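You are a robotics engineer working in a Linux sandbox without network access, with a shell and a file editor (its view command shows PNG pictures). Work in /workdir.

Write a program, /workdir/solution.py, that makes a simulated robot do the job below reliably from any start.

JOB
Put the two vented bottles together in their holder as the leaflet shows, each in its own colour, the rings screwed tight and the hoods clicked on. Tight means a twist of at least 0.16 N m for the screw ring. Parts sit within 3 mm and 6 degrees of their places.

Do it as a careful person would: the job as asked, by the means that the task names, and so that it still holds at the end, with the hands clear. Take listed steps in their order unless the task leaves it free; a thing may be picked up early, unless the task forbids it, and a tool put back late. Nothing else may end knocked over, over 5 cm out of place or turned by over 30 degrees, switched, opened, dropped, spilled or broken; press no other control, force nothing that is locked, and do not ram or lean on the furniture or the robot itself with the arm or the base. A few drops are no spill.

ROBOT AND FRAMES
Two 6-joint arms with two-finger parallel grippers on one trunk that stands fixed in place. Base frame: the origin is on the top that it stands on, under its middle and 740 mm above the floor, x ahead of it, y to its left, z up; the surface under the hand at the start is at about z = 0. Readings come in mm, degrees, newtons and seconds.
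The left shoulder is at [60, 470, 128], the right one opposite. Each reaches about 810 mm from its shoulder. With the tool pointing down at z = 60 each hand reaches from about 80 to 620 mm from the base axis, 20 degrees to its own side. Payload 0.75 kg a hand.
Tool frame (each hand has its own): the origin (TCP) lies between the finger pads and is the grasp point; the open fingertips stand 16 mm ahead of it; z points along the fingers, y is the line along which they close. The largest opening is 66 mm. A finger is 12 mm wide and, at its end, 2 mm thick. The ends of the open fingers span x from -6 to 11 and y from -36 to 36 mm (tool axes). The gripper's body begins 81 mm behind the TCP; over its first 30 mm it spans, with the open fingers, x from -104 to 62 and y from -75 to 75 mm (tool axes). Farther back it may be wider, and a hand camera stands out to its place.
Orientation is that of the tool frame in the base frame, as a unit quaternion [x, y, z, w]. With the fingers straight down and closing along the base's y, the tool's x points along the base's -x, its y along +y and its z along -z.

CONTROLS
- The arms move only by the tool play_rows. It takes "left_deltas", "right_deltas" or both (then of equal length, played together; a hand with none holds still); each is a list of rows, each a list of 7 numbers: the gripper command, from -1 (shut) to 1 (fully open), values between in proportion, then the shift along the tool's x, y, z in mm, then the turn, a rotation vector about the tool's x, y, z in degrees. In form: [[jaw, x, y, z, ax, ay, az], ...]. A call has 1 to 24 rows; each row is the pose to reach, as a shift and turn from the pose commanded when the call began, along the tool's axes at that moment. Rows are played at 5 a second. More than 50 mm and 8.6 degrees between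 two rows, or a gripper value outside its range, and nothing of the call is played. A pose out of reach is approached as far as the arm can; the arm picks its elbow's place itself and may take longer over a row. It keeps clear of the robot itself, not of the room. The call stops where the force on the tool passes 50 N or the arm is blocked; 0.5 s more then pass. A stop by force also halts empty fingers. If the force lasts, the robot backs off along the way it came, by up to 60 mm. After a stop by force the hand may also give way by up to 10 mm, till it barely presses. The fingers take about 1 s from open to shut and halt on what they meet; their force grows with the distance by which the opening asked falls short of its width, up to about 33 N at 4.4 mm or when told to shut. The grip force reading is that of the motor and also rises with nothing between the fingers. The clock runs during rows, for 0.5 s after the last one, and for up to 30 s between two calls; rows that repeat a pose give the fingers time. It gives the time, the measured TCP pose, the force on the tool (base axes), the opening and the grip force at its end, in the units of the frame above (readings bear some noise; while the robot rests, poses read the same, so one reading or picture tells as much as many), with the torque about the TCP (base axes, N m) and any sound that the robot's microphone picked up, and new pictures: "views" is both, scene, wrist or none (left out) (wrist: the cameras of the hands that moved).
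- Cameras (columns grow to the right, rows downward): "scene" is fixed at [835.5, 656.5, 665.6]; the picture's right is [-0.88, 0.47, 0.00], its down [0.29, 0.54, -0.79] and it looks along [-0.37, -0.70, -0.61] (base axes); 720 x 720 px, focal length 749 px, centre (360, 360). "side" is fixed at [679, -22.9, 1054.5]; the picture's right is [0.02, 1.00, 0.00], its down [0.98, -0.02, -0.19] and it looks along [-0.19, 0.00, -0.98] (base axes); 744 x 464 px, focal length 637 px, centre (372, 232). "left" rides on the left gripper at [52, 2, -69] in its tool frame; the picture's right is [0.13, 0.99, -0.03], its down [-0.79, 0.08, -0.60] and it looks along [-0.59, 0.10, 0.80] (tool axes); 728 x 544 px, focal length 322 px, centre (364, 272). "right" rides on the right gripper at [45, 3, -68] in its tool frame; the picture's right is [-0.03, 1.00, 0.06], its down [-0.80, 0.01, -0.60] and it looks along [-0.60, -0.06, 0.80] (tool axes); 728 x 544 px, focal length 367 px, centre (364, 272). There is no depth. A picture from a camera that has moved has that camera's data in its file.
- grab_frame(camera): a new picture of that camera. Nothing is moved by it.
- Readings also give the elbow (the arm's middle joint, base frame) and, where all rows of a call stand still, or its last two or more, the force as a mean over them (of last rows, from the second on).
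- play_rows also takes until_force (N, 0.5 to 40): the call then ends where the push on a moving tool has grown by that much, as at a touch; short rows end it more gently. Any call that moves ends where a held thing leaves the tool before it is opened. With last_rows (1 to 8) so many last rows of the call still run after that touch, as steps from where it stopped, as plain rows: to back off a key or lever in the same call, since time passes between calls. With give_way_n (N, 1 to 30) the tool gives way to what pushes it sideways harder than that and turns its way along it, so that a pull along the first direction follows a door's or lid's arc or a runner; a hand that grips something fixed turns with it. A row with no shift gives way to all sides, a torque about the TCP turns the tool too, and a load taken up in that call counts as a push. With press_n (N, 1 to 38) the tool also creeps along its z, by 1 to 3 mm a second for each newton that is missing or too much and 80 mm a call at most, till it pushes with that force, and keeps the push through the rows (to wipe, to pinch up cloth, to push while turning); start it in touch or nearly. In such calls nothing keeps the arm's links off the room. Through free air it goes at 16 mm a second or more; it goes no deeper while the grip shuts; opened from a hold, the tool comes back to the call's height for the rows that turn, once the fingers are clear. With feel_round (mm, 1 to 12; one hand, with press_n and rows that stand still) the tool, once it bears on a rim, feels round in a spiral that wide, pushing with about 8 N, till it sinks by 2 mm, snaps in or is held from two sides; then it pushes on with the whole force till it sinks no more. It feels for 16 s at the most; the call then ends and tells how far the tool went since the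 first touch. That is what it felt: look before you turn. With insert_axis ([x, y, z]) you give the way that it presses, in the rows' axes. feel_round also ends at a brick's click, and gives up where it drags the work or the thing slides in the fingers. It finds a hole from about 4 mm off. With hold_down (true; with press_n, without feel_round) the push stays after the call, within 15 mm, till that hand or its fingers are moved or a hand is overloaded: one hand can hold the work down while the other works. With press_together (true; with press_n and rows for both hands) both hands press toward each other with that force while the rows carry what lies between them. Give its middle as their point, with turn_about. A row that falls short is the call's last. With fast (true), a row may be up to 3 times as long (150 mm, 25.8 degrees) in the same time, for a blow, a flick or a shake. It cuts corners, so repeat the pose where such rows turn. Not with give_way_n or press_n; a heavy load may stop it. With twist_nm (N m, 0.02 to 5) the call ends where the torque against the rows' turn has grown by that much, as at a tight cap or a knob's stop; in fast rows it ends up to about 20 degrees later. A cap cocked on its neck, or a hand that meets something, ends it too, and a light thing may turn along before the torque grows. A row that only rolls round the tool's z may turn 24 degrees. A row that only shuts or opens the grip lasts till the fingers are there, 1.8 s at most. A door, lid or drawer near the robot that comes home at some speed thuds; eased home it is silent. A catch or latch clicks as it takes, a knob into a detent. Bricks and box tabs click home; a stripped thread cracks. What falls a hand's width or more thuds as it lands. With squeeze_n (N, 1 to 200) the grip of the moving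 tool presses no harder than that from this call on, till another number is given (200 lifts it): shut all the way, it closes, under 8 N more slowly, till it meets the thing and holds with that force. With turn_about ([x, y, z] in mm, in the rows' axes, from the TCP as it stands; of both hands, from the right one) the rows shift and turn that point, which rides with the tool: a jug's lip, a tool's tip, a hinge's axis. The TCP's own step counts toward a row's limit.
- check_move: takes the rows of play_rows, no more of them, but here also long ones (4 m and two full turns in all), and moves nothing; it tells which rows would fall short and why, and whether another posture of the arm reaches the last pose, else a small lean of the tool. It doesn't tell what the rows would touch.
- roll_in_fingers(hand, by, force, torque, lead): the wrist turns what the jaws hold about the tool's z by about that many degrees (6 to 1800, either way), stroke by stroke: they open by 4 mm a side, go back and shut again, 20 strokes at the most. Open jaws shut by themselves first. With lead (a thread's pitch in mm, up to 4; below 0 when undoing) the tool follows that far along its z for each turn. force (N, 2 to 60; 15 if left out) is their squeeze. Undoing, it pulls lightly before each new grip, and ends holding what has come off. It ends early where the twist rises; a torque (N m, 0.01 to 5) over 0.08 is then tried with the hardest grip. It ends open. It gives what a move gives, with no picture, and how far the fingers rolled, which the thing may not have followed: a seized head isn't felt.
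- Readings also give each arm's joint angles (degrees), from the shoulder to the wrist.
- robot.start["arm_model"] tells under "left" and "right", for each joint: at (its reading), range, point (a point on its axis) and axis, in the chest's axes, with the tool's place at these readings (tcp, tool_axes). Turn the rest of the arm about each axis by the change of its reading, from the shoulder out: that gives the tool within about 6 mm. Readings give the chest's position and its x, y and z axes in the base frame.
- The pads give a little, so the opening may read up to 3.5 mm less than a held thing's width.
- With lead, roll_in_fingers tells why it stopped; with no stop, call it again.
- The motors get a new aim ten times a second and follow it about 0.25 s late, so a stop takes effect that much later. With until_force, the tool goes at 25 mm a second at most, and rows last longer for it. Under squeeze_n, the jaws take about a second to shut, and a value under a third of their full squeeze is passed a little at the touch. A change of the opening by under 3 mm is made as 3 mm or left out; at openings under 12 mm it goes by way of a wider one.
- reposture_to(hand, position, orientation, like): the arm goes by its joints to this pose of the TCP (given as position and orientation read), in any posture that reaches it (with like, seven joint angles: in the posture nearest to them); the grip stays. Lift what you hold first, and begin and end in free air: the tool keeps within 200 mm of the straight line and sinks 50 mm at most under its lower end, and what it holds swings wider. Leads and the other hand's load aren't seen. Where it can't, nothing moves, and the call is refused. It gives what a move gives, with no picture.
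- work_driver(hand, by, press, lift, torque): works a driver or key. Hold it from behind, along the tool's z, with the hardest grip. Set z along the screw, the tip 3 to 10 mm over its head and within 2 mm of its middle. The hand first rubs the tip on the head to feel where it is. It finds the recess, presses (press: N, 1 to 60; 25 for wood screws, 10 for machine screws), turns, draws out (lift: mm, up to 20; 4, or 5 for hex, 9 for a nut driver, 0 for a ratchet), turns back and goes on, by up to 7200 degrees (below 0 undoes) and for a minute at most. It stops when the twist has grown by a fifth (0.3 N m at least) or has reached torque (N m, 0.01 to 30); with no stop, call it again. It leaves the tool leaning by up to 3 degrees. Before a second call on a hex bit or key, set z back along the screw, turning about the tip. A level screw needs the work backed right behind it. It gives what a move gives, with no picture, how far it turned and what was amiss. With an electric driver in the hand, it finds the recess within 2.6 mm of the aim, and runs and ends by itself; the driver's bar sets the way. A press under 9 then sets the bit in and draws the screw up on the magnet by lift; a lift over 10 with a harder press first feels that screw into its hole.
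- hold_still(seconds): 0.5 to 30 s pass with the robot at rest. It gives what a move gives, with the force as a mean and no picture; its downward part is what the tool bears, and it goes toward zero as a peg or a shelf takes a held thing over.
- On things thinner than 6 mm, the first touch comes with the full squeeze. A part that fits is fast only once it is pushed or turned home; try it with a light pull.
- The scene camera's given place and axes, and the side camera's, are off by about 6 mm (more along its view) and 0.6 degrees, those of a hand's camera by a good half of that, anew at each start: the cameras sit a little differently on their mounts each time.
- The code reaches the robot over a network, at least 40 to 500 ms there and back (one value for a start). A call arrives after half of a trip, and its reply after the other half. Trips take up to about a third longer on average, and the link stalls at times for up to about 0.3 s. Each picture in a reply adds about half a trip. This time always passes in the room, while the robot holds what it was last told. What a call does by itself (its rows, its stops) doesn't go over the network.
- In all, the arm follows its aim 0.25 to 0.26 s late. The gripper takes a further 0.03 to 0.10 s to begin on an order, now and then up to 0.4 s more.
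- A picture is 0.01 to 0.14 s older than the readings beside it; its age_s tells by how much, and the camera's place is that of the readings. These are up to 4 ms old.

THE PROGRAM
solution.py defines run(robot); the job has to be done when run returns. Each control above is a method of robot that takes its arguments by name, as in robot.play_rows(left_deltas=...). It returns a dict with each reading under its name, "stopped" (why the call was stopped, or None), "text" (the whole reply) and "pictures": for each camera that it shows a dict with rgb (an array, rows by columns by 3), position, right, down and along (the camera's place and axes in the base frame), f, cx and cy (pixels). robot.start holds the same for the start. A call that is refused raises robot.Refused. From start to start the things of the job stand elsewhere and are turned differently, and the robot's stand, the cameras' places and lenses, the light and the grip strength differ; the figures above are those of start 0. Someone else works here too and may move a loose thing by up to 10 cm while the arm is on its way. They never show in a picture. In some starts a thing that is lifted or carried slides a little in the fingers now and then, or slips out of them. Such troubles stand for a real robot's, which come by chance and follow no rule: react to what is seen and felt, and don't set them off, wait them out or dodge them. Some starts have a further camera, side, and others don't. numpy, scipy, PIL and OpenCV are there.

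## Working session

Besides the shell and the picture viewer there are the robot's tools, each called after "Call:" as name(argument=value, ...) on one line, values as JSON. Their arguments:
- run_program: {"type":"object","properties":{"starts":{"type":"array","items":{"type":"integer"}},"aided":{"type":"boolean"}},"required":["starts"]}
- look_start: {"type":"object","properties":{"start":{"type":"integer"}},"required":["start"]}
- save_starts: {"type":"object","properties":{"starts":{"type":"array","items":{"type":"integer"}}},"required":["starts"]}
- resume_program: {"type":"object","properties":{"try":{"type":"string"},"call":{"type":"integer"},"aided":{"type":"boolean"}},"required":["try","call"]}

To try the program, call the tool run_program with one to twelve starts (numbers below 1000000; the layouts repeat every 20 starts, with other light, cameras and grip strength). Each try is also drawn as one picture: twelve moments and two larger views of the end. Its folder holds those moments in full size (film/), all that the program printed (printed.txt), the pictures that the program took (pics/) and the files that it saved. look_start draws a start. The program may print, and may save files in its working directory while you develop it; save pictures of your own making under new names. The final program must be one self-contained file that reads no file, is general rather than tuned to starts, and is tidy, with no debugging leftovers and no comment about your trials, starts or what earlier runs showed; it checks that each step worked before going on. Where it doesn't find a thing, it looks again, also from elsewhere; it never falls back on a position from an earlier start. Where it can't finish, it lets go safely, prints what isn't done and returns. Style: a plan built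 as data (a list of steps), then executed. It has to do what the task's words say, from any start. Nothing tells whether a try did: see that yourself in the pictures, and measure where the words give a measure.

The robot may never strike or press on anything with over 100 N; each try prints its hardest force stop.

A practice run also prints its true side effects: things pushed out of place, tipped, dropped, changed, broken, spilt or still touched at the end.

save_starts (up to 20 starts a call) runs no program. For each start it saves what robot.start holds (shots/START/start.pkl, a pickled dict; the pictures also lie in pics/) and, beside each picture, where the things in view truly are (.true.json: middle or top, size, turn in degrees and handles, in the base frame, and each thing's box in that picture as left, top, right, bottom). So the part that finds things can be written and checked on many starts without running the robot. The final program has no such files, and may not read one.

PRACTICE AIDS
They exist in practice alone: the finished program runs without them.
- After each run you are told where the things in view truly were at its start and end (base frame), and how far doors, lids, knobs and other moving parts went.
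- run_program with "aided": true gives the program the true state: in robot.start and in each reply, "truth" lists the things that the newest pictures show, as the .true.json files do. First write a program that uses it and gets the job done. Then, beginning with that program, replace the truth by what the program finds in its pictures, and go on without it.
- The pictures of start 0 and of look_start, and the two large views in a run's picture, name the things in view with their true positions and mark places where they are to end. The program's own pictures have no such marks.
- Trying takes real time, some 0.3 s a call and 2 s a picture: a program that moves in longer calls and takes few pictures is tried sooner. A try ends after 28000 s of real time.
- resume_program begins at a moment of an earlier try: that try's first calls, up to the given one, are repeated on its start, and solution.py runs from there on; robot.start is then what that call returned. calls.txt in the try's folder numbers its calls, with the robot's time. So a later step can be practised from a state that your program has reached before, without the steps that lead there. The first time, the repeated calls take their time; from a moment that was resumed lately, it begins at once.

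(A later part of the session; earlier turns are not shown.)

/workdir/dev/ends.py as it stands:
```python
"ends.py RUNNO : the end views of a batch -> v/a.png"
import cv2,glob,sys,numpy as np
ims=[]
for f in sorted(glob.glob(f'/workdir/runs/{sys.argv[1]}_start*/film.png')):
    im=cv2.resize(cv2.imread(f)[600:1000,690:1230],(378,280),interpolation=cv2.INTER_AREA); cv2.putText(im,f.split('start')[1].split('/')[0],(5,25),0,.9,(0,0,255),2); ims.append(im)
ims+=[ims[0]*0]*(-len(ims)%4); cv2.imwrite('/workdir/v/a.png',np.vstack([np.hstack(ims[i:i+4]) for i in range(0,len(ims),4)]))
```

Call:
run_program(starts=[191,192,193,194,195,196,197,198,199,200])

```text
start 191: the program ran to its end; ended at 751 s after 406 calls; force stops 0; side effects: none; picture: runs/052_start191/film.png
truly, at the start (base frame, mm): twin bottle holder middle [411.0, 8.0, 15.0], turned 91.0 degrees; vented bottle middle [424.0, -376.0, 51.0], turned -77.0 degrees; vent tube middle [402.0, -308.0, 44.0], turned -35.0 degrees; latex teat middle [429.0, -238.0, 22.0], turned -125.0 degrees; vented bottle middle [401.0, 363.0, 51.0], turned -20.0 degrees; vent tube middle [464.0, 282.0, 16.0], turned -74.0 degrees; latex teat middle [385.0, 211.0, 22.0], turned 91.0 degrees; screw ring middle [504.0, -248.0, 13.0], turned -25.0 degrees; bottle hood middle [516.0, -328.0, 22.0], turned 111.0 degrees; screw ring middle [521.0, 276.0, 14.0], turned 1.0 degrees; bottle hood middle [564.0, 379.0, 19.0], turned -91.0 degrees; leaflet middle [189.0, -50.0, 132.0], turned 89.0 degrees; bottle parts tray middle [427.0, 293.0, 23.0], turned 91.0 degrees; bottle parts tray middle [465.0, -300.0, 23.0], turned 85.0 degrees
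truly, at the end (base frame, mm): twin bottle holder middle [394.0, 4.0, 15.0], turned 91.0 degrees; vented bottle middle [396.0, -52.0, 56.0], turned 90.0 degrees; vent tube middle [396.0, -52.0, 75.0], turned -179.0 degrees; latex teat middle [396.0, -52.0, 125.0], turned 91.0 degrees; vented bottle middle [393.0, 60.0, 56.0], turned -51.0 degrees; vent tube middle [394.0, 60.0, 75.0], turned -25.0 degrees; latex teat middle [394.0, 61.0, 125.0], turned 90.0 degrees; screw ring middle [396.0, -52.0, 105.0], turned 159.0 degrees; bottle hood middle [516.0, -328.0, 22.0], turned 111.0 degrees; screw ring middle [520.0, 276.0, 14.0], turned 1.0 degrees; bottle hood middle [564.0, 379.0, 19.0], turned -91.0 degrees; bottle parts tray middle [425.0, 293.0, 23.0], turned 91.0 degrees; bottle parts tray middle [465.0, -300.0, 23.0], turned 85.0 degrees; leaflet middle [189.0, -50.0, 132.0], turned 89.0 degrees
Trouble: the orange ring is stuck fast on the tray's rim
Not done: fit the left ring; screw the left ring tight; fit the right hood; click the right hood on; fit the left hood; click the left hood on; check the bottles with the hands clear

start 192: the program ran to its end; ended at 1069 s after 673 calls; force stops 0; side effects: none; picture: runs/052_start192/film.png
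truly, at the start (base frame, mm): twin bottle holder middle [491.0, -38.0, 12.0], turned -73.0 degrees; vented bottle middle [504.0, -393.0, 48.0], turned 70.0 degrees; vent tube middle [475.0, -307.0, 41.0], turned -159.0 degrees; latex teat middle [485.0, -234.0, 20.0], turned 86.0 degrees; vented bottle middle [382.0, 321.0, 48.0], turned -47.0 degrees; vent tube middle [603.0, 246.0, 10.0], turned -37.0 degrees; latex teat middle [403.0, 169.0, 20.0], turned 94.0 degrees; screw ring middle [570.0, -266.0, 11.0], turned -48.0 degrees; bottle hood middle [432.0, 280.0, 20.0], turned -141.0 degrees; screw ring middle [501.0, 168.0, 11.0], turned 174.0 degrees; bottle hood middle [581.0, -340.0, 20.0], turned -41.0 degrees; leaflet middle [230.0, 23.0, 130.0], turned 97.0 degrees; bottle parts tray middle [439.0, 252.0, 20.0], turned 94.0 degrees; bottle parts tray middle [523.0, -324.0, 20.0], turned 98.0 degrees
truly, at the end (base frame, mm): twin bottle holder middle [479.0, -45.0, 12.0], turned -74.0 degrees; vented bottle middle [494.0, -99.0, 52.0], turned 169.0 degrees; vent tube middle [494.0, -99.0, 72.0], turned -72.0 degrees; latex teat middle [494.0, -98.0, 121.0], turned 146.0 degrees; vented bottle middle [463.0, 8.0, 52.0], turned -3.0 degrees; vent tube middle [464.0, 8.0, 72.0], turned 44.0 degrees; latex teat middle [464.0, 8.0, 121.0], turned 152.0 degrees; screw ring middle [494.0, -99.0, 101.0], turned 14.0 degrees; bottle hood middle [494.0, -99.0, 125.0], turned -141.0 degrees; screw ring middle [463.0, 8.0, 101.0], turned -43.0 degrees; bottle hood middle [463.0, 8.0, 125.0], turned -8.0 degrees; bottle parts tray middle [441.0, 249.0, 20.0], turned 95.0 degrees; bottle parts tray middle [523.0, -324.0, 20.0], turned 98.0 degrees; leaflet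 middle [230.0, 23.0, 130.0], turned 97.0 degrees
Trouble: the blue vent does not sit in its place
Both bottles are put together in the holder.

start 193: the program ran to its end; ended at 1245 s after 680 calls; force stops 0; side effects: none; picture: runs/052_start193/film.png
truly, at the start (base frame, mm): twin bottle holder middle [453.0, -45.0, 10.0], turned 86.0 degrees; vented bottle middle [518.0, 271.0, 47.0], turned -48.0 degrees; vent tube middle [391.0, -328.0, 41.0], turned -20.0 degrees; latex teat middle [412.0, -242.0, 18.0], turned 86.0 degrees; vented bottle middle [386.0, -394.0, 47.0], turned -6.0 degrees; vent tube middle [575.0, 360.0, 14.0], turned 49.0 degrees; latex teat middle [502.0, 161.0, 18.0], turned 115.0 degrees; screw ring middle [496.0, -260.0, 8.0], turned 116.0 degrees; bottle hood middle [471.0, -387.0, 18.0], turned 77.0 degrees; screw ring middle [607.0, 154.0, 8.0], turned 43.0 degrees; bottle hood middle [599.0, 280.0, 18.0], turned -116.0 degrees; leaflet middle [231.0, -45.0, 126.0], turned 85.0 degrees; bottle parts tray middle [451.0, -331.0, 18.0], turned 86.0 degrees
truly, at the end (base frame, mm): twin bottle holder middle [444.0, -41.0, 10.0], turned 87.0 degrees; vented bottle middle [442.0, -99.0, 52.0], turned 50.0 degrees; vent tube middle [443.0, -98.0, 73.0], turned 143.0 degrees; latex teat middle [443.0, -98.0, 125.0], turned 139.0 degrees; vented bottle middle [447.0, 18.0, 52.0], turned 116.0 degrees; vent tube middle [446.0, 17.0, 73.0], turned 83.0 degrees; latex teat middle [447.0, 17.0, 125.0], turned -126.0 degrees; screw ring middle [442.0, -99.0, 104.0], turned 163.0 degrees; bottle hood middle [442.0, -99.0, 130.0], turned 119.0 degrees; screw ring middle [447.0, 18.0, 104.0], turned -163.0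 degrees; bottle hood middle [447.0, 18.0, 130.0], turned -136.0 degrees; bottle parts tray middle [451.0, -331.0, 18.0], turned 86.0 degrees; bottle parts tray middle [550.0, 234.0, 18.0], turned 91.0 degrees; leaflet middle [231.0, -45.0, 126.0], turned 85.0 degrees
Both bottles are put together in the holder.

start 194: the program ran to its end; ended at 1194 s after 676 calls; force stops 0; side effects: none; picture: runs/052_start194/film.png
truly, at the start (base frame, mm): twin bottle holder middle [502.0, 1.0, 12.0], turned -100.0 degrees; vented bottle middle [430.0, -424.0, 50.0], turned 88.0 degrees; vent tube middle [459.0, -345.0, 43.0], turned 178.0 degrees; latex teat middle [465.0, -267.0, 20.0], turned -52.0 degrees; vented bottle middle [482.0, 308.0, 50.0], turned 45.0 degrees; vent tube middle [576.0, 377.0, 14.0], turned -91.0 degrees; latex teat middle [465.0, 182.0, 20.0], turned 86.0 degrees; screw ring middle [555.0, 211.0, 11.0], turned -154.0 degrees; bottle hood middle [546.0, -373.0, 20.0], turned 163.0 degrees; screw ring middle [535.0, -282.0, 11.0], turned 10.0 degrees; bottle hood middle [657.0, 309.0, 16.0], turned 67.0 degrees; leaflet middle [264.0, 6.0, 129.0], turned 81.0 degrees; bottle parts tray middle [515.0, 265.0, 21.0], turned 86.0 degrees; teal mailer left inner wall middle [390.0, -560.0, -147.0], turned to -0.0 degrees (shut 90.0, open 0.0)
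truly, at the end (base frame, mm): twin bottle holder middle [487.0, 9.0, 12.0], turned -96.0 degrees; vented bottle middle [481.0, -50.0, 55.0], turned 15.0 degrees; vent tube middle [480.0, -49.0, 76.0], turned 93.0 degrees; latex teat middle [480.0, -50.0, 128.0], turned -130.0 degrees; vented bottle middle [492.0, 67.0, 55.0], turned -113.0 degrees; vent tube middle [491.0, 68.0, 76.0], turned -23.0 degrees; latex teat middle [492.0, 67.0, 128.0], turned 6.0 degrees; screw ring middle [481.0, -50.0, 107.0], turned -17.0 degrees; bottle hood middle [481.0, -50.0, 133.0], turned 173.0 degrees; screw ring middle [492.0, 67.0, 107.0], turned 1.0 degrees; bottle hood middle [492.0, 67.0, 133.0], turned 36.0 degrees; bottle parts tray middle [506.0, -339.0, 21.0], turned 80.0 degrees; bottle parts tray middle [515.0, 265.0, 21.0], turned 87.0 degrees; leaflet middle [264.0, 6.0, 129.0], turned 81.0 degrees
truly, parts that move: teal mailer left inner wall turns from 90 (shut) to 0 (open) degrees: -0 at the start, -0 to -0 on the way, -0 at the end
Both bottles are put together in the holder.

start 195: the program ran to its end; ended at 1037 s after 642 calls; force stops 0; side effects: none; picture: runs/052_start195/film.png
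truly, at the start (base frame, mm): twin bottle holder middle [480.0, -60.0, 11.0], turned 107.0 degrees; vented bottle middle [393.0, 319.0, 46.0], turned -73.0 degrees; vent tube middle [432.0, -376.0, 40.0], turned 103.0 degrees; latex teat middle [433.0, -301.0, 18.0], turned -87.0 degrees; vented bottle middle [475.0, -460.0, 46.0], turned -46.0 degrees; vent tube middle [570.0, 277.0, 9.0], turned 162.0 degrees; latex teat middle [414.0, 173.0, 18.0], turned -23.0 degrees; screw ring middle [524.0, -334.0, 10.0], turned 18.0 degrees; bottle hood middle [552.0, -415.0, 18.0], turned 1.0 degrees; screw ring middle [495.0, 188.0, 10.0], turned -123.0 degrees; bottle hood middle [474.0, 312.0, 18.0], turned -93.0 degrees; leaflet middle [211.0, -63.0, 129.0], turned 99.0 degrees; bottle parts tray middle [491.0, -370.0, 19.0], turned 102.0 degrees; bottle parts tray middle [446.0, 242.0, 19.0], turned 88.0 degrees
truly, at the end (base frame, mm): twin bottle holder middle [476.0, -58.0, 11.0], turned 108.0 degrees; vented bottle middle [492.0, -110.0, 50.0], turned -166.0 degrees; vent tube middle [492.0, -110.0, 69.0], turned 82.0 degrees; latex teat middle [492.0, -110.0, 117.0], turned -124.0 degrees; vented bottle middle [459.0, -7.0, 50.0], turned 41.0 degrees; vent tube middle [458.0, -7.0, 69.0], turned -70.0 degrees; latex teat middle [459.0, -7.0, 117.0], turned -90.0 degrees; screw ring middle [492.0, -110.0, 98.0], turned -105.0 degrees; bottle hood middle [492.0, -110.0, 122.0], turned 48.0 degrees; screw ring middle [459.0, -7.0, 98.0], turned 87.0 degrees; bottle hood middle [459.0, -7.0, 122.0], turned -95.0 degrees; bottle parts tray middle [446.0, 242.0, 19.0], turned 88.0 degrees; bottle parts tray middle [491.0, -370.0, 19.0], turned 102.0 degrees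; leaflet middle [211.0, -63.0, 129.0], turned 99.0 degrees
Both bottles are put together in the holder.

start 196: the program ran to its end; ended at 976 s after 630 calls; force stops 0; side effects: none; picture: runs/052_start196/film.png
truly, at the start (base frame, mm): twin bottle holder middle [443.0, -13.0, 10.0], turned 95.0 degrees; vented bottle middle [369.0, 354.0, 46.0], turned 124.0 degrees; vent tube middle [427.0, -298.0, 40.0], turned -54.0 degrees; latex teat middle [438.0, -217.0, 18.0], turned 95.0 degrees; vented bottle middle [459.0, -386.0, 46.0], turned 97.0 degrees; vent tube middle [394.0, 245.0, 40.0], turned 62.0 degrees; latex teat middle [401.0, 187.0, 18.0], turned 95.0 degrees; screw ring middle [462.0, 220.0, 9.0], turned 20.0 degrees; bottle hood middle [526.0, -359.0, 18.0], turned -153.0 degrees; screw ring middle [521.0, -215.0, 9.0], turned -157.0 degrees; bottle hood middle [485.0, 327.0, 18.0], turned 71.0 degrees; leaflet middle [214.0, 10.0, 127.0], turned 104.0 degrees; bottle parts tray middle [437.0, 273.0, 18.0], turned 95.0 degrees; bottle parts tray middle [488.0, -295.0, 18.0], turned 95.0 degrees
truly, at the end (base frame, mm): twin bottle holder middle [430.0, -17.0, 10.0], turned 93.0 degrees; vented bottle middle [431.0, -74.0, 51.0], turned 24.0 degrees; vent tube middle [431.0, -73.0, 71.0], turned -155.0 degrees; latex teat middle [431.0, -73.0, 121.0], turned -8.0 degrees; vented bottle middle [427.0, 39.0, 51.0], turned -16.0 degrees; vent tube middle [427.0, 39.0, 71.0], turned -83.0 degrees; latex teat middle [427.0, 39.0, 121.0], turned -89.0 degrees; screw ring middle [431.0, -74.0, 101.0], turned -126.0 degrees; bottle hood middle [431.0, -74.0, 126.0], turned -108.0 degrees; screw ring middle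 [427.0, 39.0, 101.0], turned 147.0 degrees; bottle hood middle [427.0, 39.0, 126.0], turned -48.0 degrees; bottle parts tray middle [437.0, 273.0, 18.0], turned 95.0 degrees; bottle parts tray middle [488.0, -295.0, 18.0], turned 95.0 degrees; leaflet middle [214.0, 10.0, 127.0], turned 104.0 degrees
Both bottles are put together in the holder.

start 197: the program ran to its end; ended at 955 s after 611 calls; force stops 0; side effects: none; picture: runs/052_start197/film.png
truly, at the start (base frame, mm): twin bottle holder middle [429.0, 56.0, 8.0], turned 96.0 degrees; vented bottle middle [372.0, 423.0, 43.0], turned 116.0 degrees; vent tube middle [492.0, -205.0, 37.0], turned -147.0 degrees; latex teat middle [466.0, -151.0, 16.0], turned -1.0 degrees; vented bottle middle [452.0, -302.0, 43.0], turned 172.0 degrees; vent tube middle [395.0, 314.0, 37.0], turned 4.0 degrees; latex teat middle [395.0, 262.0, 16.0], turned 101.0 degrees; screw ring middle [487.0, 277.0, 7.0], turned -105.0 degrees; bottle hood middle [531.0, -282.0, 16.0], turned 100.0 degrees; screw ring middle [553.0, -203.0, 7.0], turned -12.0 degrees; bottle hood middle [495.0, 365.0, 16.0], turned 97.0 degrees; leaflet middle [211.0, 88.0, 126.0], turned 90.0 degrees; bottle parts tray middle [439.0, 335.0, 16.0], turned 98.0 degrees
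truly, at the end (base frame, mm): twin bottle holder middle [422.0, 54.0, 8.0], turned 95.0 degrees; vented bottle middle [427.0, -1.0, 48.0], turned -63.0 degrees; vent tube middle [427.0, -2.0, 67.0], turned 27.0 degrees; latex teat middle [426.0, -1.0, 116.0], turned 163.0 degrees; vented bottle middle [418.0, 109.0, 48.0], turned 48.0 degrees; vent tube middle [418.0, 109.0, 67.0], turned -157.0 degrees; latex teat middle [418.0, 109.0, 116.0], turned -61.0 degrees; screw ring middle [427.0, -1.0, 97.0], turned 79.0 degrees; bottle hood middle [427.0, -1.0, 121.0], turned 123.0 degrees; screw ring middle [418.0, 109.0, 97.0], turned -122.0 degrees; bottle hood middle [418.0, 109.0, 121.0], turned -32.0 degrees; bottle parts tray middle [439.0, 335.0, 16.0], turned 98.0 degrees; bottle parts tray middle [515.0, -225.0, 16.0], turned 90.0 degrees; leaflet middle [211.0, 88.0, 126.0], turned 90.0 degrees
Trouble: the orange bottle has moved
Both bottles are put together in the holder.

start 198: the program ran to its end; ended at 1073 s after 669 calls; force stops 0; side effects: none; picture: runs/052_start198/film.png
truly, at the start (base frame, mm): twin bottle holder middle [424.0, 52.0, 15.0], turned 93.0 degrees; vented bottle middle [436.0, -382.0, 53.0], turned 71.0 degrees; vent tube middle [449.0, -273.0, 46.0], turned 100.0 degrees; latex teat middle [433.0, -179.0, 23.0], turned -146.0 degrees; vented bottle middle [357.0, 415.0, 53.0], turned 76.0 degrees; vent tube middle [544.0, 392.0, 18.0], turned 116.0 degrees; latex teat middle [385.0, 234.0, 23.0], turned 93.0 degrees; screw ring middle [485.0, 277.0, 13.0], turned -1.0 degrees; bottle hood middle [434.0, 432.0, 23.0], turned -1.0 degrees; screw ring middle [512.0, -218.0, 13.0], turned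 -160.0 degrees; bottle hood middle [532.0, -318.0, 23.0], turned -102.0 degrees; leaflet middle [194.0, 55.0, 131.0], turned 98.0 degrees; bottle parts tray middle [426.0, 324.0, 23.0], turned 93.0 degrees; bottle parts tray middle [481.0, -284.0, 23.0], turned 90.0 degrees
truly, at the end (base frame, mm): twin bottle holder middle [422.0, 51.0, 15.0], turned 93.0 degrees; vented bottle middle [426.0, -9.0, 58.0], turned 64.0 degrees; vent tube middle [425.0, -9.0, 79.0], turned 91.0 degrees; latex teat middle [425.0, -9.0, 132.0], turned -178.0 degrees; vented bottle middle [420.0, 111.0, 58.0], turned -4.0 degrees; vent tube middle [420.0, 111.0, 79.0], turned -47.0 degrees; latex teat middle [420.0, 111.0, 132.0], turned 39.0 degrees; screw ring middle [426.0, -9.0, 111.0], turned -105.0 degrees; bottle hood middle [426.0, -9.0, 138.0], turned -19.0 degrees; screw ring middle [420.0, 111.0, 111.0], turned -180.0 degrees; bottle hood middle [420.0, 111.0, 138.0], turned -98.0 degrees; bottle parts tray middle [426.0, 325.0, 23.0], turned 93.0 degrees; bottle parts tray middle [481.0, -284.0, 23.0], turned 90.0 degrees; leaflet middle [194.0, 55.0, 131.0], turned 98.0 degrees
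Trouble: the teal hood does not sit in its place
Both bottles are put together in the holder.

start 199: the program ran to its end; ended at 1054 s after 669 calls; force stops 0; side effects: none; picture: runs/052_start199/film.png
truly, at the start (base frame, mm): twin bottle holder middle [437.0, -59.0, 9.0], turned 91.0 degrees; vented bottle middle [375.0, 298.0, 47.0], turned -152.0 degrees; vent tube middle [407.0, -383.0, 40.0], turned -115.0 degrees; latex teat middle [412.0, -290.0, 17.0], turned -3.0 degrees; vented bottle middle [414.0, -472.0, 47.0], turned -52.0 degrees; vent tube middle [548.0, 293.0, 12.0], turned 64.0 degrees; latex teat middle [386.0, 134.0, 17.0], turned 91.0 degrees; screw ring middle [506.0, -284.0, 7.0], turned 90.0 degrees; bottle hood middle [528.0, -388.0, 17.0], turned 114.0 degrees; screw ring middle [446.0, 208.0, 7.0], turned 96.0 degrees; bottle hood middle [487.0, 268.0, 17.0], turned -109.0 degrees; leaflet middle [192.0, -106.0, 125.0], turned 88.0 degrees; bottle parts tray middle [468.0, -369.0, 18.0], turned 97.0 degrees
truly, at the end (base frame, mm): twin bottle holder middle [433.0, -58.0, 9.0], turned 92.0 degrees; vented bottle middle [435.0, -116.0, 52.0], turned 160.0 degrees; vent tube middle [435.0, -116.0, 72.0], turned -167.0 degrees; latex teat middle [435.0, -116.0, 125.0], turned -55.0 degrees; vented bottle middle [430.0, 1.0, 52.0], turned -88.0 degrees; vent tube middle [431.0, 0.0, 72.0], turned -42.0 degrees; latex teat middle [431.0, 0.0, 125.0], turned 57.0 degrees; screw ring middle [435.0, -116.0, 104.0], turned -130.0 degrees; bottle hood middle [435.0, -116.0, 130.0], turned 72.0 degrees; screw ring middle [430.0, 1.0, 104.0], turned -7.0 degrees; bottle hood middle [430.0, 1.0, 130.0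], turned 151.0 degrees; bottle parts tray middle [468.0, -369.0, 18.0], turned 97.0 degrees; bottle parts tray middle [429.0, 222.0, 18.0], turned 91.0 degrees; leaflet middle [192.0, -106.0, 125.0], turned 88.0 degrees
Both bottles are put together in the holder.

start 200: the program ran to its end; ended at 945 s after 586 calls; force stops 0; side effects: none; picture: runs/052_start200/film.png
truly, at the start (base frame, mm): twin bottle holder middle [401.0, -3.0, 16.0], turned 92.0 degrees; vented bottle middle [432.0, -402.0, 53.0], turned 85.0 degrees; vent tube middle [399.0, -286.0, 47.0], turned -90.0 degrees; latex teat middle [416.0, -212.0, 24.0], turned -33.0 degrees; vented bottle middle [375.0, 376.0, 53.0], turned -94.0 degrees; vent tube middle [392.0, 269.0, 47.0], turned 108.0 degrees; latex teat middle [369.0, 196.0, 24.0], turned 92.0 degrees; screw ring middle [490.0, -233.0, 14.0], turned -124.0 degrees; bottle hood middle [483.0, -333.0, 24.0], turned 113.0 degrees; screw ring middle [471.0, 233.0, 14.0], turned -98.0 degrees; bottle hood middle [469.0, 374.0, 24.0], turned 67.0 degrees; leaflet middle [185.0, 54.0, 132.0], turned 89.0 degrees; bottle parts tray middle [411.0, 283.0, 24.0], turned 92.0 degrees; bottle parts tray middle [460.0, -300.0, 24.0], turned 95.0 degrees
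truly, at the end (base frame, mm): twin bottle holder middle [397.0, -4.0, 16.0], turned 90.0 degrees; vented bottle middle [397.0, -62.0, 58.0], turned -103.0 degrees; vent tube middle [398.0, -62.0, 79.0], turned 47.0 degrees; latex teat middle [398.0, -62.0, 130.0], turned 125.0 degrees; vented bottle middle [398.0, 54.0, 58.0], turned 5.0 degrees; vent tube middle [397.0, 54.0, 79.0], turned -131.0 degrees; latex teat middle [397.0, 54.0, 130.0], turned -139.0 degrees; screw ring middle [397.0, -62.0, 110.0], turned 124.0 degrees; bottle hood middle [397.0, -62.0, 135.0], turned 98.0 degrees; screw ring middle [398.0, 54.0, 110.0], turned 149.0 degrees; bottle hood middle [398.0, 54.0, 135.0], turned 62.0 degrees; bottle parts tray middle [411.0, 283.0, 24.0], turned 92.0 degrees; bottle parts tray middle [460.0, -300.0, 24.0], turned 95.0 degrees; leaflet middle [185.0, 54.0, 132.0], turned 89.0 degrees
Both bottles are put together in the holder.
```

```bash
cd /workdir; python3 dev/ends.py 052
```

```text
(no output)
```

View /workdir/v/a.png

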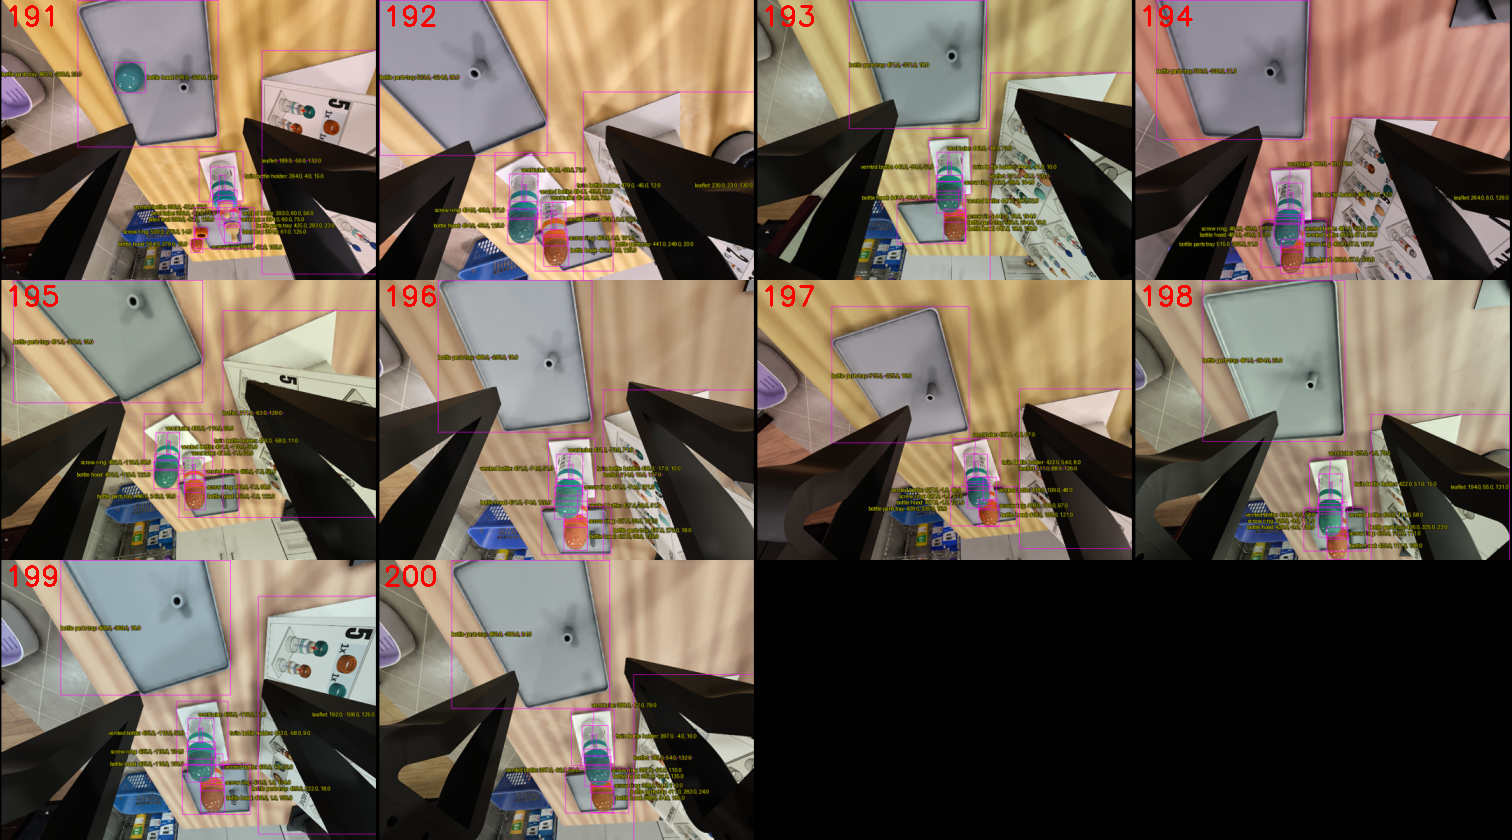

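Call:
run_program(starts=[201,202,203,204,205,206,207,208,209,210])

```text
start 201: the program ran to its end; ended at 1011 s after 621 calls; force stops 0; side effects: none; picture: runs/053_start201/film.png
truly, at the start (base frame, mm): twin bottle holder middle [381.0, -38.0, 8.0], turned 97.0 degrees; vented bottle middle [442.0, -393.0, 43.0], turned -134.0 degrees; vent tube middle [459.0, -328.0, 36.0], turned 153.0 degrees; latex teat middle [412.0, -257.0, 15.0], turned -153.0 degrees; vented bottle middle [317.0, 317.0, 43.0], turned -48.0 degrees; vent tube middle [312.0, 249.0, 36.0], turned -132.0 degrees; latex teat middle [323.0, 171.0, 15.0], turned 97.0 degrees; screw ring middle [387.0, 169.0, 6.0], turned -142.0 degrees; bottle hood middle [516.0, -373.0, 15.0], turned 155.0 degrees; screw ring middle [522.0, -269.0, 6.0], turned 117.0 degrees; bottle hood middle [484.0, 293.0, 12.0], turned -17.0 degrees; leaflet middle [164.0, 1.0, 125.0], turned 95.0 degrees; bottle parts tray middle [355.0, 255.0, 16.0], turned 97.0 degrees; bottle parts tray middle [478.0, -331.0, 16.0], turned 103.0 degrees
truly, at the end (base frame, mm): twin bottle holder middle [362.0, -21.0, 8.0], turned 97.0 degrees; vented bottle middle [368.0, -75.0, 47.0], turned -178.0 degrees; vent tube middle [367.0, -74.0, 66.0], turned 159.0 degrees; latex teat middle [368.0, -74.0, 115.0], turned -169.0 degrees; vented bottle middle [355.0, 33.0, 47.0], turned -94.0 degrees; vent tube middle [355.0, 33.0, 66.0], turned 155.0 degrees; latex teat middle [356.0, 33.0, 115.0], turned -16.0 degrees; screw ring middle [368.0, -75.0, 95.0], turned 154.0 degrees; bottle hood middle [368.0, -75.0, 119.0], turned -170.0 degrees; screw ring middle [355.0, 33.0, 95.0], turned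 -36.0 degrees; bottle hood middle [355.0, 33.0, 119.0], turned -40.0 degrees; bottle parts tray middle [478.0, -331.0, 16.0], turned 103.0 degrees; bottle parts tray middle [353.0, 257.0, 16.0], turned 97.0 degrees; leaflet middle [164.0, 1.0, 125.0], turned 95.0 degrees
Trouble: the teal ring has moved
Trouble: the teal hood does not sit in its place
Both bottles are put together in the holder.

start 202: the program ran to its end; ended at 1262 s after 690 calls; force stops 0; side effects: none; picture: runs/053_start202/film.png
truly, at the start (base frame, mm): twin bottle holder middle [428.0, -8.0, 6.0], turned 84.0 degrees; vented bottle middle [464.0, 340.0, 41.0], turned -122.0 degrees; vent tube middle [419.0, -291.0, 34.0], turned 93.0 degrees; latex teat middle [409.0, -233.0, 13.0], turned 60.0 degrees; vented bottle middle [372.0, -369.0, 41.0], turned -149.0 degrees; vent tube middle [371.0, 300.0, 5.0], turned 96.0 degrees; latex teat middle [427.0, 199.0, 13.0], turned 84.0 degrees; screw ring middle [493.0, 214.0, 4.0], turned -101.0 degrees; bottle hood middle [454.0, -372.0, 13.0], turned -13.0 degrees; screw ring middle [487.0, -261.0, 4.0], turned 119.0 degrees; bottle hood middle [626.0, 265.0, 9.0], turned -147.0 degrees; leaflet middle [200.0, -31.0, 123.0], turned 94.0 degrees; bottle parts tray middle [449.0, -320.0, 14.0], turned 77.0 degrees; bottle parts tray middle [477.0, 273.0, 14.0], turned 84.0 degrees
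truly, at the end (base frame, mm): twin bottle holder middle [422.0, -5.0, 6.0], turned 85.0 degrees; vented bottle middle [418.0, -59.0, 45.0], turned -29.0 degrees; vent tube middle [418.0, -59.0, 64.0], turned -115.0 degrees; latex teat middle [418.0, -60.0, 113.0], turned 131.0 degrees; vented bottle middle [427.0, 48.0, 45.0], turned -30.0 degrees; vent tube middle [428.0, 48.0, 64.0], turned 127.0 degrees; latex teat middle [428.0, 48.0, 113.0], turned -179.0 degrees; screw ring middle [418.0, -59.0, 93.0], turned 86.0 degrees; bottle hood middle [418.0, -59.0, 117.0], turned -77.0 degrees; screw ring middle [427.0, 48.0, 93.0], turned 25.0 degrees; bottle hood middle [427.0, 48.0, 117.0], turned -166.0 degrees; bottle parts tray middle [450.0, -319.0, 14.0], turned 77.0 degrees; bottle parts tray middle [476.0, 274.0, 14.0], turned 84.0 degrees; leaflet middle [200.0, -31.0, 123.0], turned 94.0 degrees
Both bottles are put together in the holder.

start 203: the program ran to its end; ended at 1178 s after 690 calls; force stops 0; side effects: none; picture: runs/053_start203/film.png
truly, at the start (base frame, mm): twin bottle holder middle [409.0, -42.0, 14.0], turned 86.0 degrees; vented bottle middle [410.0, 310.0, 49.0], turned 126.0 degrees; vent tube middle [397.0, -361.0, 43.0], turned -53.0 degrees; latex teat middle [399.0, -269.0, 22.0], turned 30.0 degrees; vented bottle middle [418.0, -458.0, 49.0], turned -17.0 degrees; vent tube middle [546.0, 358.0, 17.0], turned -156.0 degrees; latex teat middle [409.0, 159.0, 22.0], turned 93.0 degrees; screw ring middle [469.0, 228.0, 13.0], turned -85.0 degrees; bottle hood middle [490.0, 305.0, 22.0], turned -172.0 degrees; screw ring middle [479.0, -296.0, 13.0], turned 22.0 degrees; bottle hood middle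 [483.0, -403.0, 22.0], turned 176.0 degrees; leaflet middle [194.0, -55.0, 132.0], turned 90.0 degrees; bottle parts tray middle [456.0, 243.0, 22.0], turned 84.0 degrees; bottle parts tray middle [458.0, -352.0, 22.0], turned 99.0 degrees
truly, at the end (base frame, mm): twin bottle holder middle [409.0, -42.0, 14.0], turned 86.0 degrees; vented bottle middle [406.0, -96.0, 54.0], turned 117.0 degrees; vent tube middle [406.0, -95.0, 73.0], turned 43.0 degrees; latex teat middle [406.0, -95.0, 121.0], turned -164.0 degrees; vented bottle middle [413.0, 12.0, 54.0], turned 84.0 degrees; vent tube middle [413.0, 11.0, 73.0], turned 132.0 degrees; latex teat middle [413.0, 11.0, 121.0], turned -168.0 degrees; screw ring middle [406.0, -96.0, 102.0], turned 91.0 degrees; bottle hood middle [406.0, -96.0, 126.0], turned -143.0 degrees; screw ring middle [413.0, 12.0, 102.0], turned -126.0 degrees; bottle hood middle [413.0, 12.0, 126.0], turned 161.0 degrees; bottle parts tray middle [458.0, -352.0, 22.0], turned 99.0 degrees; bottle parts tray middle [449.0, 237.0, 22.0], turned 85.0 degrees; leaflet middle [194.0, -55.0, 132.0], turned 90.0 degrees
Trouble: the teal bottle has moved
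Both bottles are put together in the holder.

start 204: the program ran to its end; ended at 1383 s after 655 calls; force stops 0; side effects: vb hood orange was dropped, not set down; picture: runs/053_start204/film.png
truly, at the start (base frame, mm): twin bottle holder middle [429.0, 20.0, 13.0], turned 95.0 degrees; vented bottle middle [470.0, -333.0, 51.0], turned 129.0 degrees; vent tube middle [466.0, -246.0, 44.0], turned 21.0 degrees; latex teat middle [470.0, -190.0, 21.0], turned -118.0 degrees; vented bottle middle [387.0, 383.0, 51.0], turned -52.0 degrees; vent tube middle [396.0, 321.0, 44.0], turned 34.0 degrees; latex teat middle [399.0, 249.0, 21.0], turned -8.0 degrees; screw ring middle [567.0, -208.0, 11.0], turned 88.0 degrees; bottle hood middle [474.0, 380.0, 21.0], turned 131.0 degrees; screw ring middle [479.0, 258.0, 11.0], turned -152.0 degrees; bottle hood middle [572.0, -305.0, 21.0], turned -101.0 degrees; leaflet middle [209.0, 47.0, 129.0], turned 101.0 degrees; bottle parts tray middle [434.0, 313.0, 22.0], turned 97.0 degrees; bottle parts tray middle [523.0, -268.0, 22.0], turned 87.0 degrees
truly, at the end (base frame, mm): twin bottle holder middle [397.0, 2.0, 13.0], turned 92.0 degrees; vented bottle middle [400.0, -58.0, 57.0], turned 60.0 degrees; vent tube middle [401.0, -58.0, 77.0], turned -30.0 degrees; latex teat middle [401.0, -58.0, 130.0], turned -169.0 degrees; vented bottle middle [394.0, 63.0, 57.0], turned -106.0 degrees; vent tube middle [394.0, 63.0, 77.0], turned -62.0 degrees; latex teat middle [394.0, 63.0, 130.0], turned -100.0 degrees; screw ring middle [400.0, -58.0, 109.0], turned -87.0 degrees; bottle hood middle [400.0, -58.0, 135.0], turned 41.0 degrees; screw ring middle [394.0, 63.0, 109.0],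 turned 48.0 degrees; bottle hood middle [426.0, 13.0, 29.0], turned -84.0 degrees; bottle parts tray middle [434.0, 313.0, 22.0], turned 97.0 degrees; bottle parts tray middle [522.0, -269.0, 22.0], turned 87.0 degrees; leaflet middle [209.0, 47.0, 129.0], turned 101.0 degrees
Trouble: the orange hood does not sit in its place
Trouble: no posture to take the orange hood
Trouble: no posture to take the orange hood
Trouble: no posture to take the orange hood
Trouble: no posture to take the orange hood
Trouble: no posture to take the orange hood
Trouble: no posture to take the orange hood
Trouble: no posture to take the orange hood
Not done: fit the left hood; click the left hood on; check the bottles with the hands clear

start 205: the program ran to its end; ended at 1082 s after 616 calls; force stops 0; side effects: none; picture: runs/053_start205/film.png
truly, at the start (base frame, mm): twin bottle holder middle [530.0, -80.0, 13.0], turned -108.0 degrees; vented bottle middle [433.0, -452.0, 49.0], turned -117.0 degrees; vent tube middle [453.0, -375.0, 43.0], turned -16.0 degrees; latex teat middle [468.0, -276.0, 21.0], turned -21.0 degrees; vented bottle middle [514.0, 326.0, 49.0], turned 118.0 degrees; vent tube middle [436.0, 250.0, 15.0], turned -121.0 degrees; latex teat middle [477.0, 168.0, 21.0], turned 87.0 degrees; screw ring middle [558.0, 213.0, 12.0], turned -29.0 degrees; bottle hood middle [578.0, 279.0, 21.0], turned 109.0 degrees; screw ring middle [547.0, -308.0, 12.0], turned -91.0 degrees; bottle hood middle [535.0, -422.0, 21.0], turned 109.0 degrees; leaflet middle [264.0, -14.0, 131.0], turned 92.0 degrees; bottle parts tray middle [504.0, -361.0, 21.0], turned 85.0 degrees
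truly, at the end (base frame, mm): twin bottle holder middle [523.0, -73.0, 13.0], turned -106.0 degrees; vented bottle middle [507.0, -126.0, 54.0], turned 102.0 degrees; vent tube middle [506.0, -126.0, 73.0], turned -95.0 degrees; latex teat middle [506.0, -127.0, 123.0], turned -122.0 degrees; vented bottle middle [538.0, -20.0, 54.0], turned -69.0 degrees; vent tube middle [538.0, -20.0, 73.0], turned 172.0 degrees; latex teat middle [538.0, -20.0, 123.0], turned -59.0 degrees; screw ring middle [507.0, -126.0, 103.0], turned 54.0 degrees; bottle hood middle [507.0, -126.0, 128.0], turned 94.0 degrees; screw ring middle [538.0, -20.0, 103.0], turned 75.0 degrees; bottle hood middle [538.0, -20.0, 128.0], turned 62.0 degrees; bottle parts tray middle [503.0, -361.0, 21.0], turned 85.0 degrees; bottle parts tray middle [524.0, 247.0, 21.0], turned 87.0 degrees; leaflet middle [264.0, -14.0, 131.0], turned 92.0 degrees
Trouble: the teal bottle has moved
Both bottles are put together in the holder.

start 206: the program ran to its end; ended at 1016 s after 665 calls; force stops 0; side effects: none; picture: runs/053_start206/film.png
truly, at the start (base frame, mm): twin bottle holder middle [413.0, -51.0, 7.0], turned 86.0 degrees; vented bottle middle [411.0, -459.0, 43.0], turned -133.0 degrees; vent tube middle [403.0, -347.0, 36.0], turned -168.0 degrees; latex teat middle [388.0, -284.0, 15.0], turned 96.0 degrees; vented bottle middle [394.0, 272.0, 43.0], turned 24.0 degrees; vent tube middle [554.0, 252.0, 10.0], turned 36.0 degrees; latex teat middle [403.0, 153.0, 15.0], turned 86.0 degrees; screw ring middle [460.0, 179.0, 5.0], turned 12.0 degrees; bottle hood middle [483.0, 295.0, 15.0], turned -168.0 degrees; screw ring middle [464.0, -296.0,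 5.0], turned -57.0 degrees; bottle hood middle [509.0, -388.0, 15.0], turned 68.0 degrees; leaflet middle [182.0, -92.0, 124.0], turned 81.0 degrees; bottle parts tray middle [451.0, 232.0, 15.0], turned 86.0 degrees; bottle parts tray middle [441.0, -361.0, 15.0], turned 96.0 degrees
truly, at the end (base frame, mm): twin bottle holder middle [408.0, -50.0, 7.0], turned 87.0 degrees; vented bottle middle [406.0, -106.0, 48.0], turned -117.0 degrees; vent tube middle [407.0, -106.0, 67.0], turned 178.0 degrees; latex teat middle [406.0, -106.0, 117.0], turned 101.0 degrees; vented bottle middle [412.0, 5.0, 48.0], turned -105.0 degrees; vent tube middle [412.0, 5.0, 67.0], turned -139.0 degrees; latex teat middle [412.0, 5.0, 117.0], turned 68.0 degrees; screw ring middle [406.0, -106.0, 97.0], turned -179.0 degrees; bottle hood middle [406.0, -106.0, 122.0], turned -163.0 degrees; screw ring middle [412.0, 5.0, 97.0], turned 135.0 degrees; bottle hood middle [412.0, 5.0, 122.0], turned 52.0 degrees; bottle parts tray middle [441.0, -361.0, 15.0], turned 96.0 degrees; bottle parts tray middle [451.0, 232.0, 15.0], turned 86.0 degrees; leaflet middle [182.0, -92.0, 124.0], turned 81.0 degrees
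Trouble: the orange hood has moved
Both bottles are put together in the holder.

start 207: the program ran to its end; ended at 1133 s after 655 calls; force stops 0; side effects: none; picture: runs/053_start207/film.png
truly, at the start (base frame, mm): twin bottle holder middle [405.0, -65.0, 11.0], turned 92.0 degrees; vented bottle middle [384.0, -455.0, 46.0], turned 161.0 degrees; vent tube middle [430.0, -355.0, 40.0], turned -129.0 degrees; latex teat middle [408.0, -279.0, 18.0], turned 113.0 degrees; vented bottle middle [369.0, 313.0, 46.0], turned -130.0 degrees; vent tube middle [301.0, 248.0, 31.0], turned 125.0 degrees; latex teat middle [374.0, 138.0, 18.0], turned 92.0 degrees; screw ring middle [446.0, 161.0, 9.0], turned -169.0 degrees; bottle hood middle [442.0, 264.0, 18.0], turned 38.0 degrees; screw ring middle [482.0, -318.0, 9.0], turned 101.0 degrees; bottle hood middle [478.0, -445.0, 18.0], turned -124.0 degrees; leaflet middle [184.0, -120.0, 128.0], turned 90.0 degrees; bottle parts tray middle [414.0, 221.0, 19.0], turned 92.0 degrees; bottle parts tray middle [455.0, -376.0, 19.0], turned 85.0 degrees
truly, at the end (base frame, mm): twin bottle holder middle [400.0, -63.0, 11.0], turned 94.0 degrees; vented bottle middle [404.0, -119.0, 51.0], turned 78.0 degrees; vent tube middle [404.0, -118.0, 70.0], turned 122.0 degrees; latex teat middle [404.0, -118.0, 119.0], turned -3.0 degrees; vented bottle middle [395.0, -8.0, 51.0], turned 74.0 degrees; vent tube middle [396.0, -8.0, 70.0], turned -25.0 degrees; latex teat middle [396.0, -9.0, 119.0], turned -68.0 degrees; screw ring middle [404.0, -119.0, 100.0], turned 69.0 degrees; bottle hood middle [404.0, -119.0, 124.0], turned 40.0 degrees; screw ring middle [395.0, -8.0, 100.0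], turned -18.0 degrees; bottle hood middle [395.0, -8.0, 124.0], turned -122.0 degrees; bottle parts tray middle [454.0, -376.0, 19.0], turned 85.0 degrees; bottle parts tray middle [415.0, 220.0, 19.0], turned 92.0 degrees; leaflet middle [184.0, -120.0, 128.0], turned 90.0 degrees
Both bottles are put together in the holder.

start 208: the program ran to its end; ended at 1163 s after 620 calls; force stops 0; side effects: none; picture: runs/053_start208/film.png
truly, at the start (base frame, mm): twin bottle holder middle [414.0, -69.0, 9.0], turned 85.0 degrees; vented bottle middle [488.0, 313.0, 44.0], turned -27.0 degrees; vent tube middle [387.0, -346.0, 38.0], turned -93.0 degrees; latex teat middle [376.0, -273.0, 17.0], turned 85.0 degrees; vented bottle middle [364.0, -413.0, 44.0], turned -108.0 degrees; vent tube middle [437.0, 273.0, 10.0], turned -16.0 degrees; latex teat middle [443.0, 192.0, 17.0], turned -156.0 degrees; screw ring middle [523.0, 198.0, 8.0], turned -165.0 degrees; bottle hood middle [580.0, 288.0, 17.0], turned -41.0 degrees; screw ring middle [458.0, -335.0, 8.0], turned 135.0 degrees; bottle hood middle [438.0, -404.0, 17.0], turned -167.0 degrees; leaflet middle [193.0, -27.0, 127.0], turned 84.0 degrees; bottle parts tray middle [410.0, -355.0, 17.0], turned 85.0 degrees; bottle parts tray middle [499.0, 230.0, 17.0], turned 75.0 degrees
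truly, at the end (base frame, mm): twin bottle holder middle [411.0, -73.0, 9.0], turned 84.0 degrees; vented bottle middle [405.0, -127.0, 48.0], turned -95.0 degrees; vent tube middle [405.0, -127.0, 67.0], turned -95.0 degrees; latex teat middle [405.0, -128.0, 115.0], turned 61.0 degrees; vented bottle middle [416.0, -19.0, 48.0], turned -179.0 degrees; vent tube middle [416.0, -19.0, 67.0], turned -44.0 degrees; latex teat middle [416.0, -19.0, 115.0], turned 132.0 degrees; screw ring middle [405.0, -127.0, 96.0], turned -50.0 degrees; bottle hood middle [405.0, -127.0, 120.0], turned -71.0 degrees; screw ring middle [416.0, -19.0, 96.0], turned -15.0 degrees; bottle hood middle [416.0, -19.0, 120.0], turned 164.0 degrees; bottle parts tray middle [410.0, -355.0, 17.0], turned 85.0 degrees; bottle parts tray middle [503.0, 236.0, 17.0], turned 74.0 degrees; leaflet middle [193.0, -27.0, 127.0], turned 84.0 degrees
Both bottles are put together in the holder.

start 209: the program ran to its end; ended at 1008 s after 610 calls; force stops 0; side effects: none; picture: runs/053_start209/film.png
truly, at the start (base frame, mm): twin bottle holder middle [477.0, -16.0, 11.0], turned 96.0 degrees; vented bottle middle [470.0, 369.0, 49.0], turned 100.0 degrees; vent tube middle [509.0, -308.0, 42.0], turned -165.0 degrees; latex teat middle [539.0, -199.0, 19.0], turned -172.0 degrees; vented bottle middle [516.0, -371.0, 49.0], turned 127.0 degrees; vent tube middle [397.0, 243.0, 42.0], turned -125.0 degrees; latex teat middle [443.0, 195.0, 19.0], turned 72.0 degrees; screw ring middle [483.0, 252.0, 10.0], turned 98.0 degrees; bottle hood middle [625.0, -355.0, 19.0], turned 141.0 degrees; screw ring middle [613.0, -227.0, 10.0], turned -26.0 degrees; bottle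 hood middle [598.0, 376.0, 15.0], turned 142.0 degrees; leaflet middle [252.0, -62.0, 128.0], turned 96.0 degrees; bottle parts tray middle [573.0, -291.0, 20.0], turned 95.0 degrees; bottle parts tray middle [466.0, 270.0, 20.0], turned 108.0 degrees
truly, at the end (base frame, mm): twin bottle holder middle [472.0, -11.0, 11.0], turned 98.0 degrees; vented bottle middle [480.0, -69.0, 54.0], turned -119.0 degrees; vent tube middle [480.0, -69.0, 75.0], turned 108.0 degrees; latex teat middle [480.0, -69.0, 127.0], turned 109.0 degrees; vented bottle middle [464.0, 46.0, 54.0], turned 2.0 degrees; vent tube middle [464.0, 46.0, 75.0], turned 109.0 degrees; latex teat middle [464.0, 45.0, 127.0], turned -96.0 degrees; screw ring middle [480.0, -69.0, 106.0], turned -38.0 degrees; bottle hood middle [480.0, -69.0, 132.0], turned 177.0 degrees; screw ring middle [464.0, 46.0, 106.0], turned 166.0 degrees; bottle hood middle [464.0, 46.0, 132.0], turned 97.0 degrees; bottle parts tray middle [464.0, 269.0, 20.0], turned 108.0 degrees; bottle parts tray middle [573.0, -291.0, 20.0], turned 95.0 degrees; leaflet middle [252.0, -62.0, 128.0], turned 96.0 degrees
Both bottles are put together in the holder.

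start 210: the program ran to its end; ended at 1213 s after 658 calls; force stops 0; side effects: none; picture: runs/053_start210/film.png
truly, at the start (base frame, mm): twin bottle holder middle [444.0, -7.0, 9.0], turned 93.0 degrees; vented bottle middle [385.0, 364.0, 46.0], turned -100.0 degrees; vent tube middle [490.0, -316.0, 39.0], turned 72.0 degrees; latex teat middle [473.0, -231.0, 17.0], turned -144.0 degrees; vented bottle middle [478.0, -381.0, 46.0], turned -124.0 degrees; vent tube middle [591.0, 317.0, 7.0], turned -44.0 degrees; latex teat middle [409.0, 194.0, 17.0], turned 93.0 degrees; screw ring middle [548.0, -225.0, 8.0], turned 140.0 degrees; bottle hood middle [465.0, 326.0, 17.0], turned -172.0 degrees; screw ring middle [486.0, 230.0, 8.0], turned 168.0 degrees; bottle hood middle [556.0, -317.0, 17.0], turned -152.0 degrees; leaflet middle [216.0, 17.0, 126.0], turned 100.0 degrees; bottle parts tray middle [449.0, 279.0, 18.0], turned 93.0 degrees; bottle parts tray middle [526.0, -292.0, 18.0], turned 103.0 degrees
truly, at the end (base frame, mm): twin bottle holder middle [439.0, -9.0, 9.0], turned 92.0 degrees; vented bottle middle [441.0, -66.0, 51.0], turned 138.0 degrees; vent tube middle [441.0, -66.0, 71.0], turned -41.0 degrees; latex teat middle [441.0, -67.0, 121.0], turned 71.0 degrees; vented bottle middle [438.0, 48.0, 51.0], turned 73.0 degrees; vent tube middle [438.0, 48.0, 71.0], turned -61.0 degrees; latex teat middle [438.0, 49.0, 121.0], turned -112.0 degrees; screw ring middle [441.0, -66.0, 101.0], turned -40.0 degrees; bottle hood middle [441.0, -66.0, 126.0], turned -92.0 degrees; screw ring middle [438.0, 48.0, 101.0], turned -105.0 degrees; bottle hood middle [438.0, 48.0, 126.0], turned -118.0 degrees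; bottle parts tray middle [449.0, 279.0, 18.0], turned 93.0 degrees; bottle parts tray middle [526.0, -292.0, 18.0], turned 103.0 degrees; leaflet middle [216.0, 17.0, 126.0], turned 100.0 degrees
Trouble: the teal hood does not sit in its place
Both bottles are put together in the holder.
```

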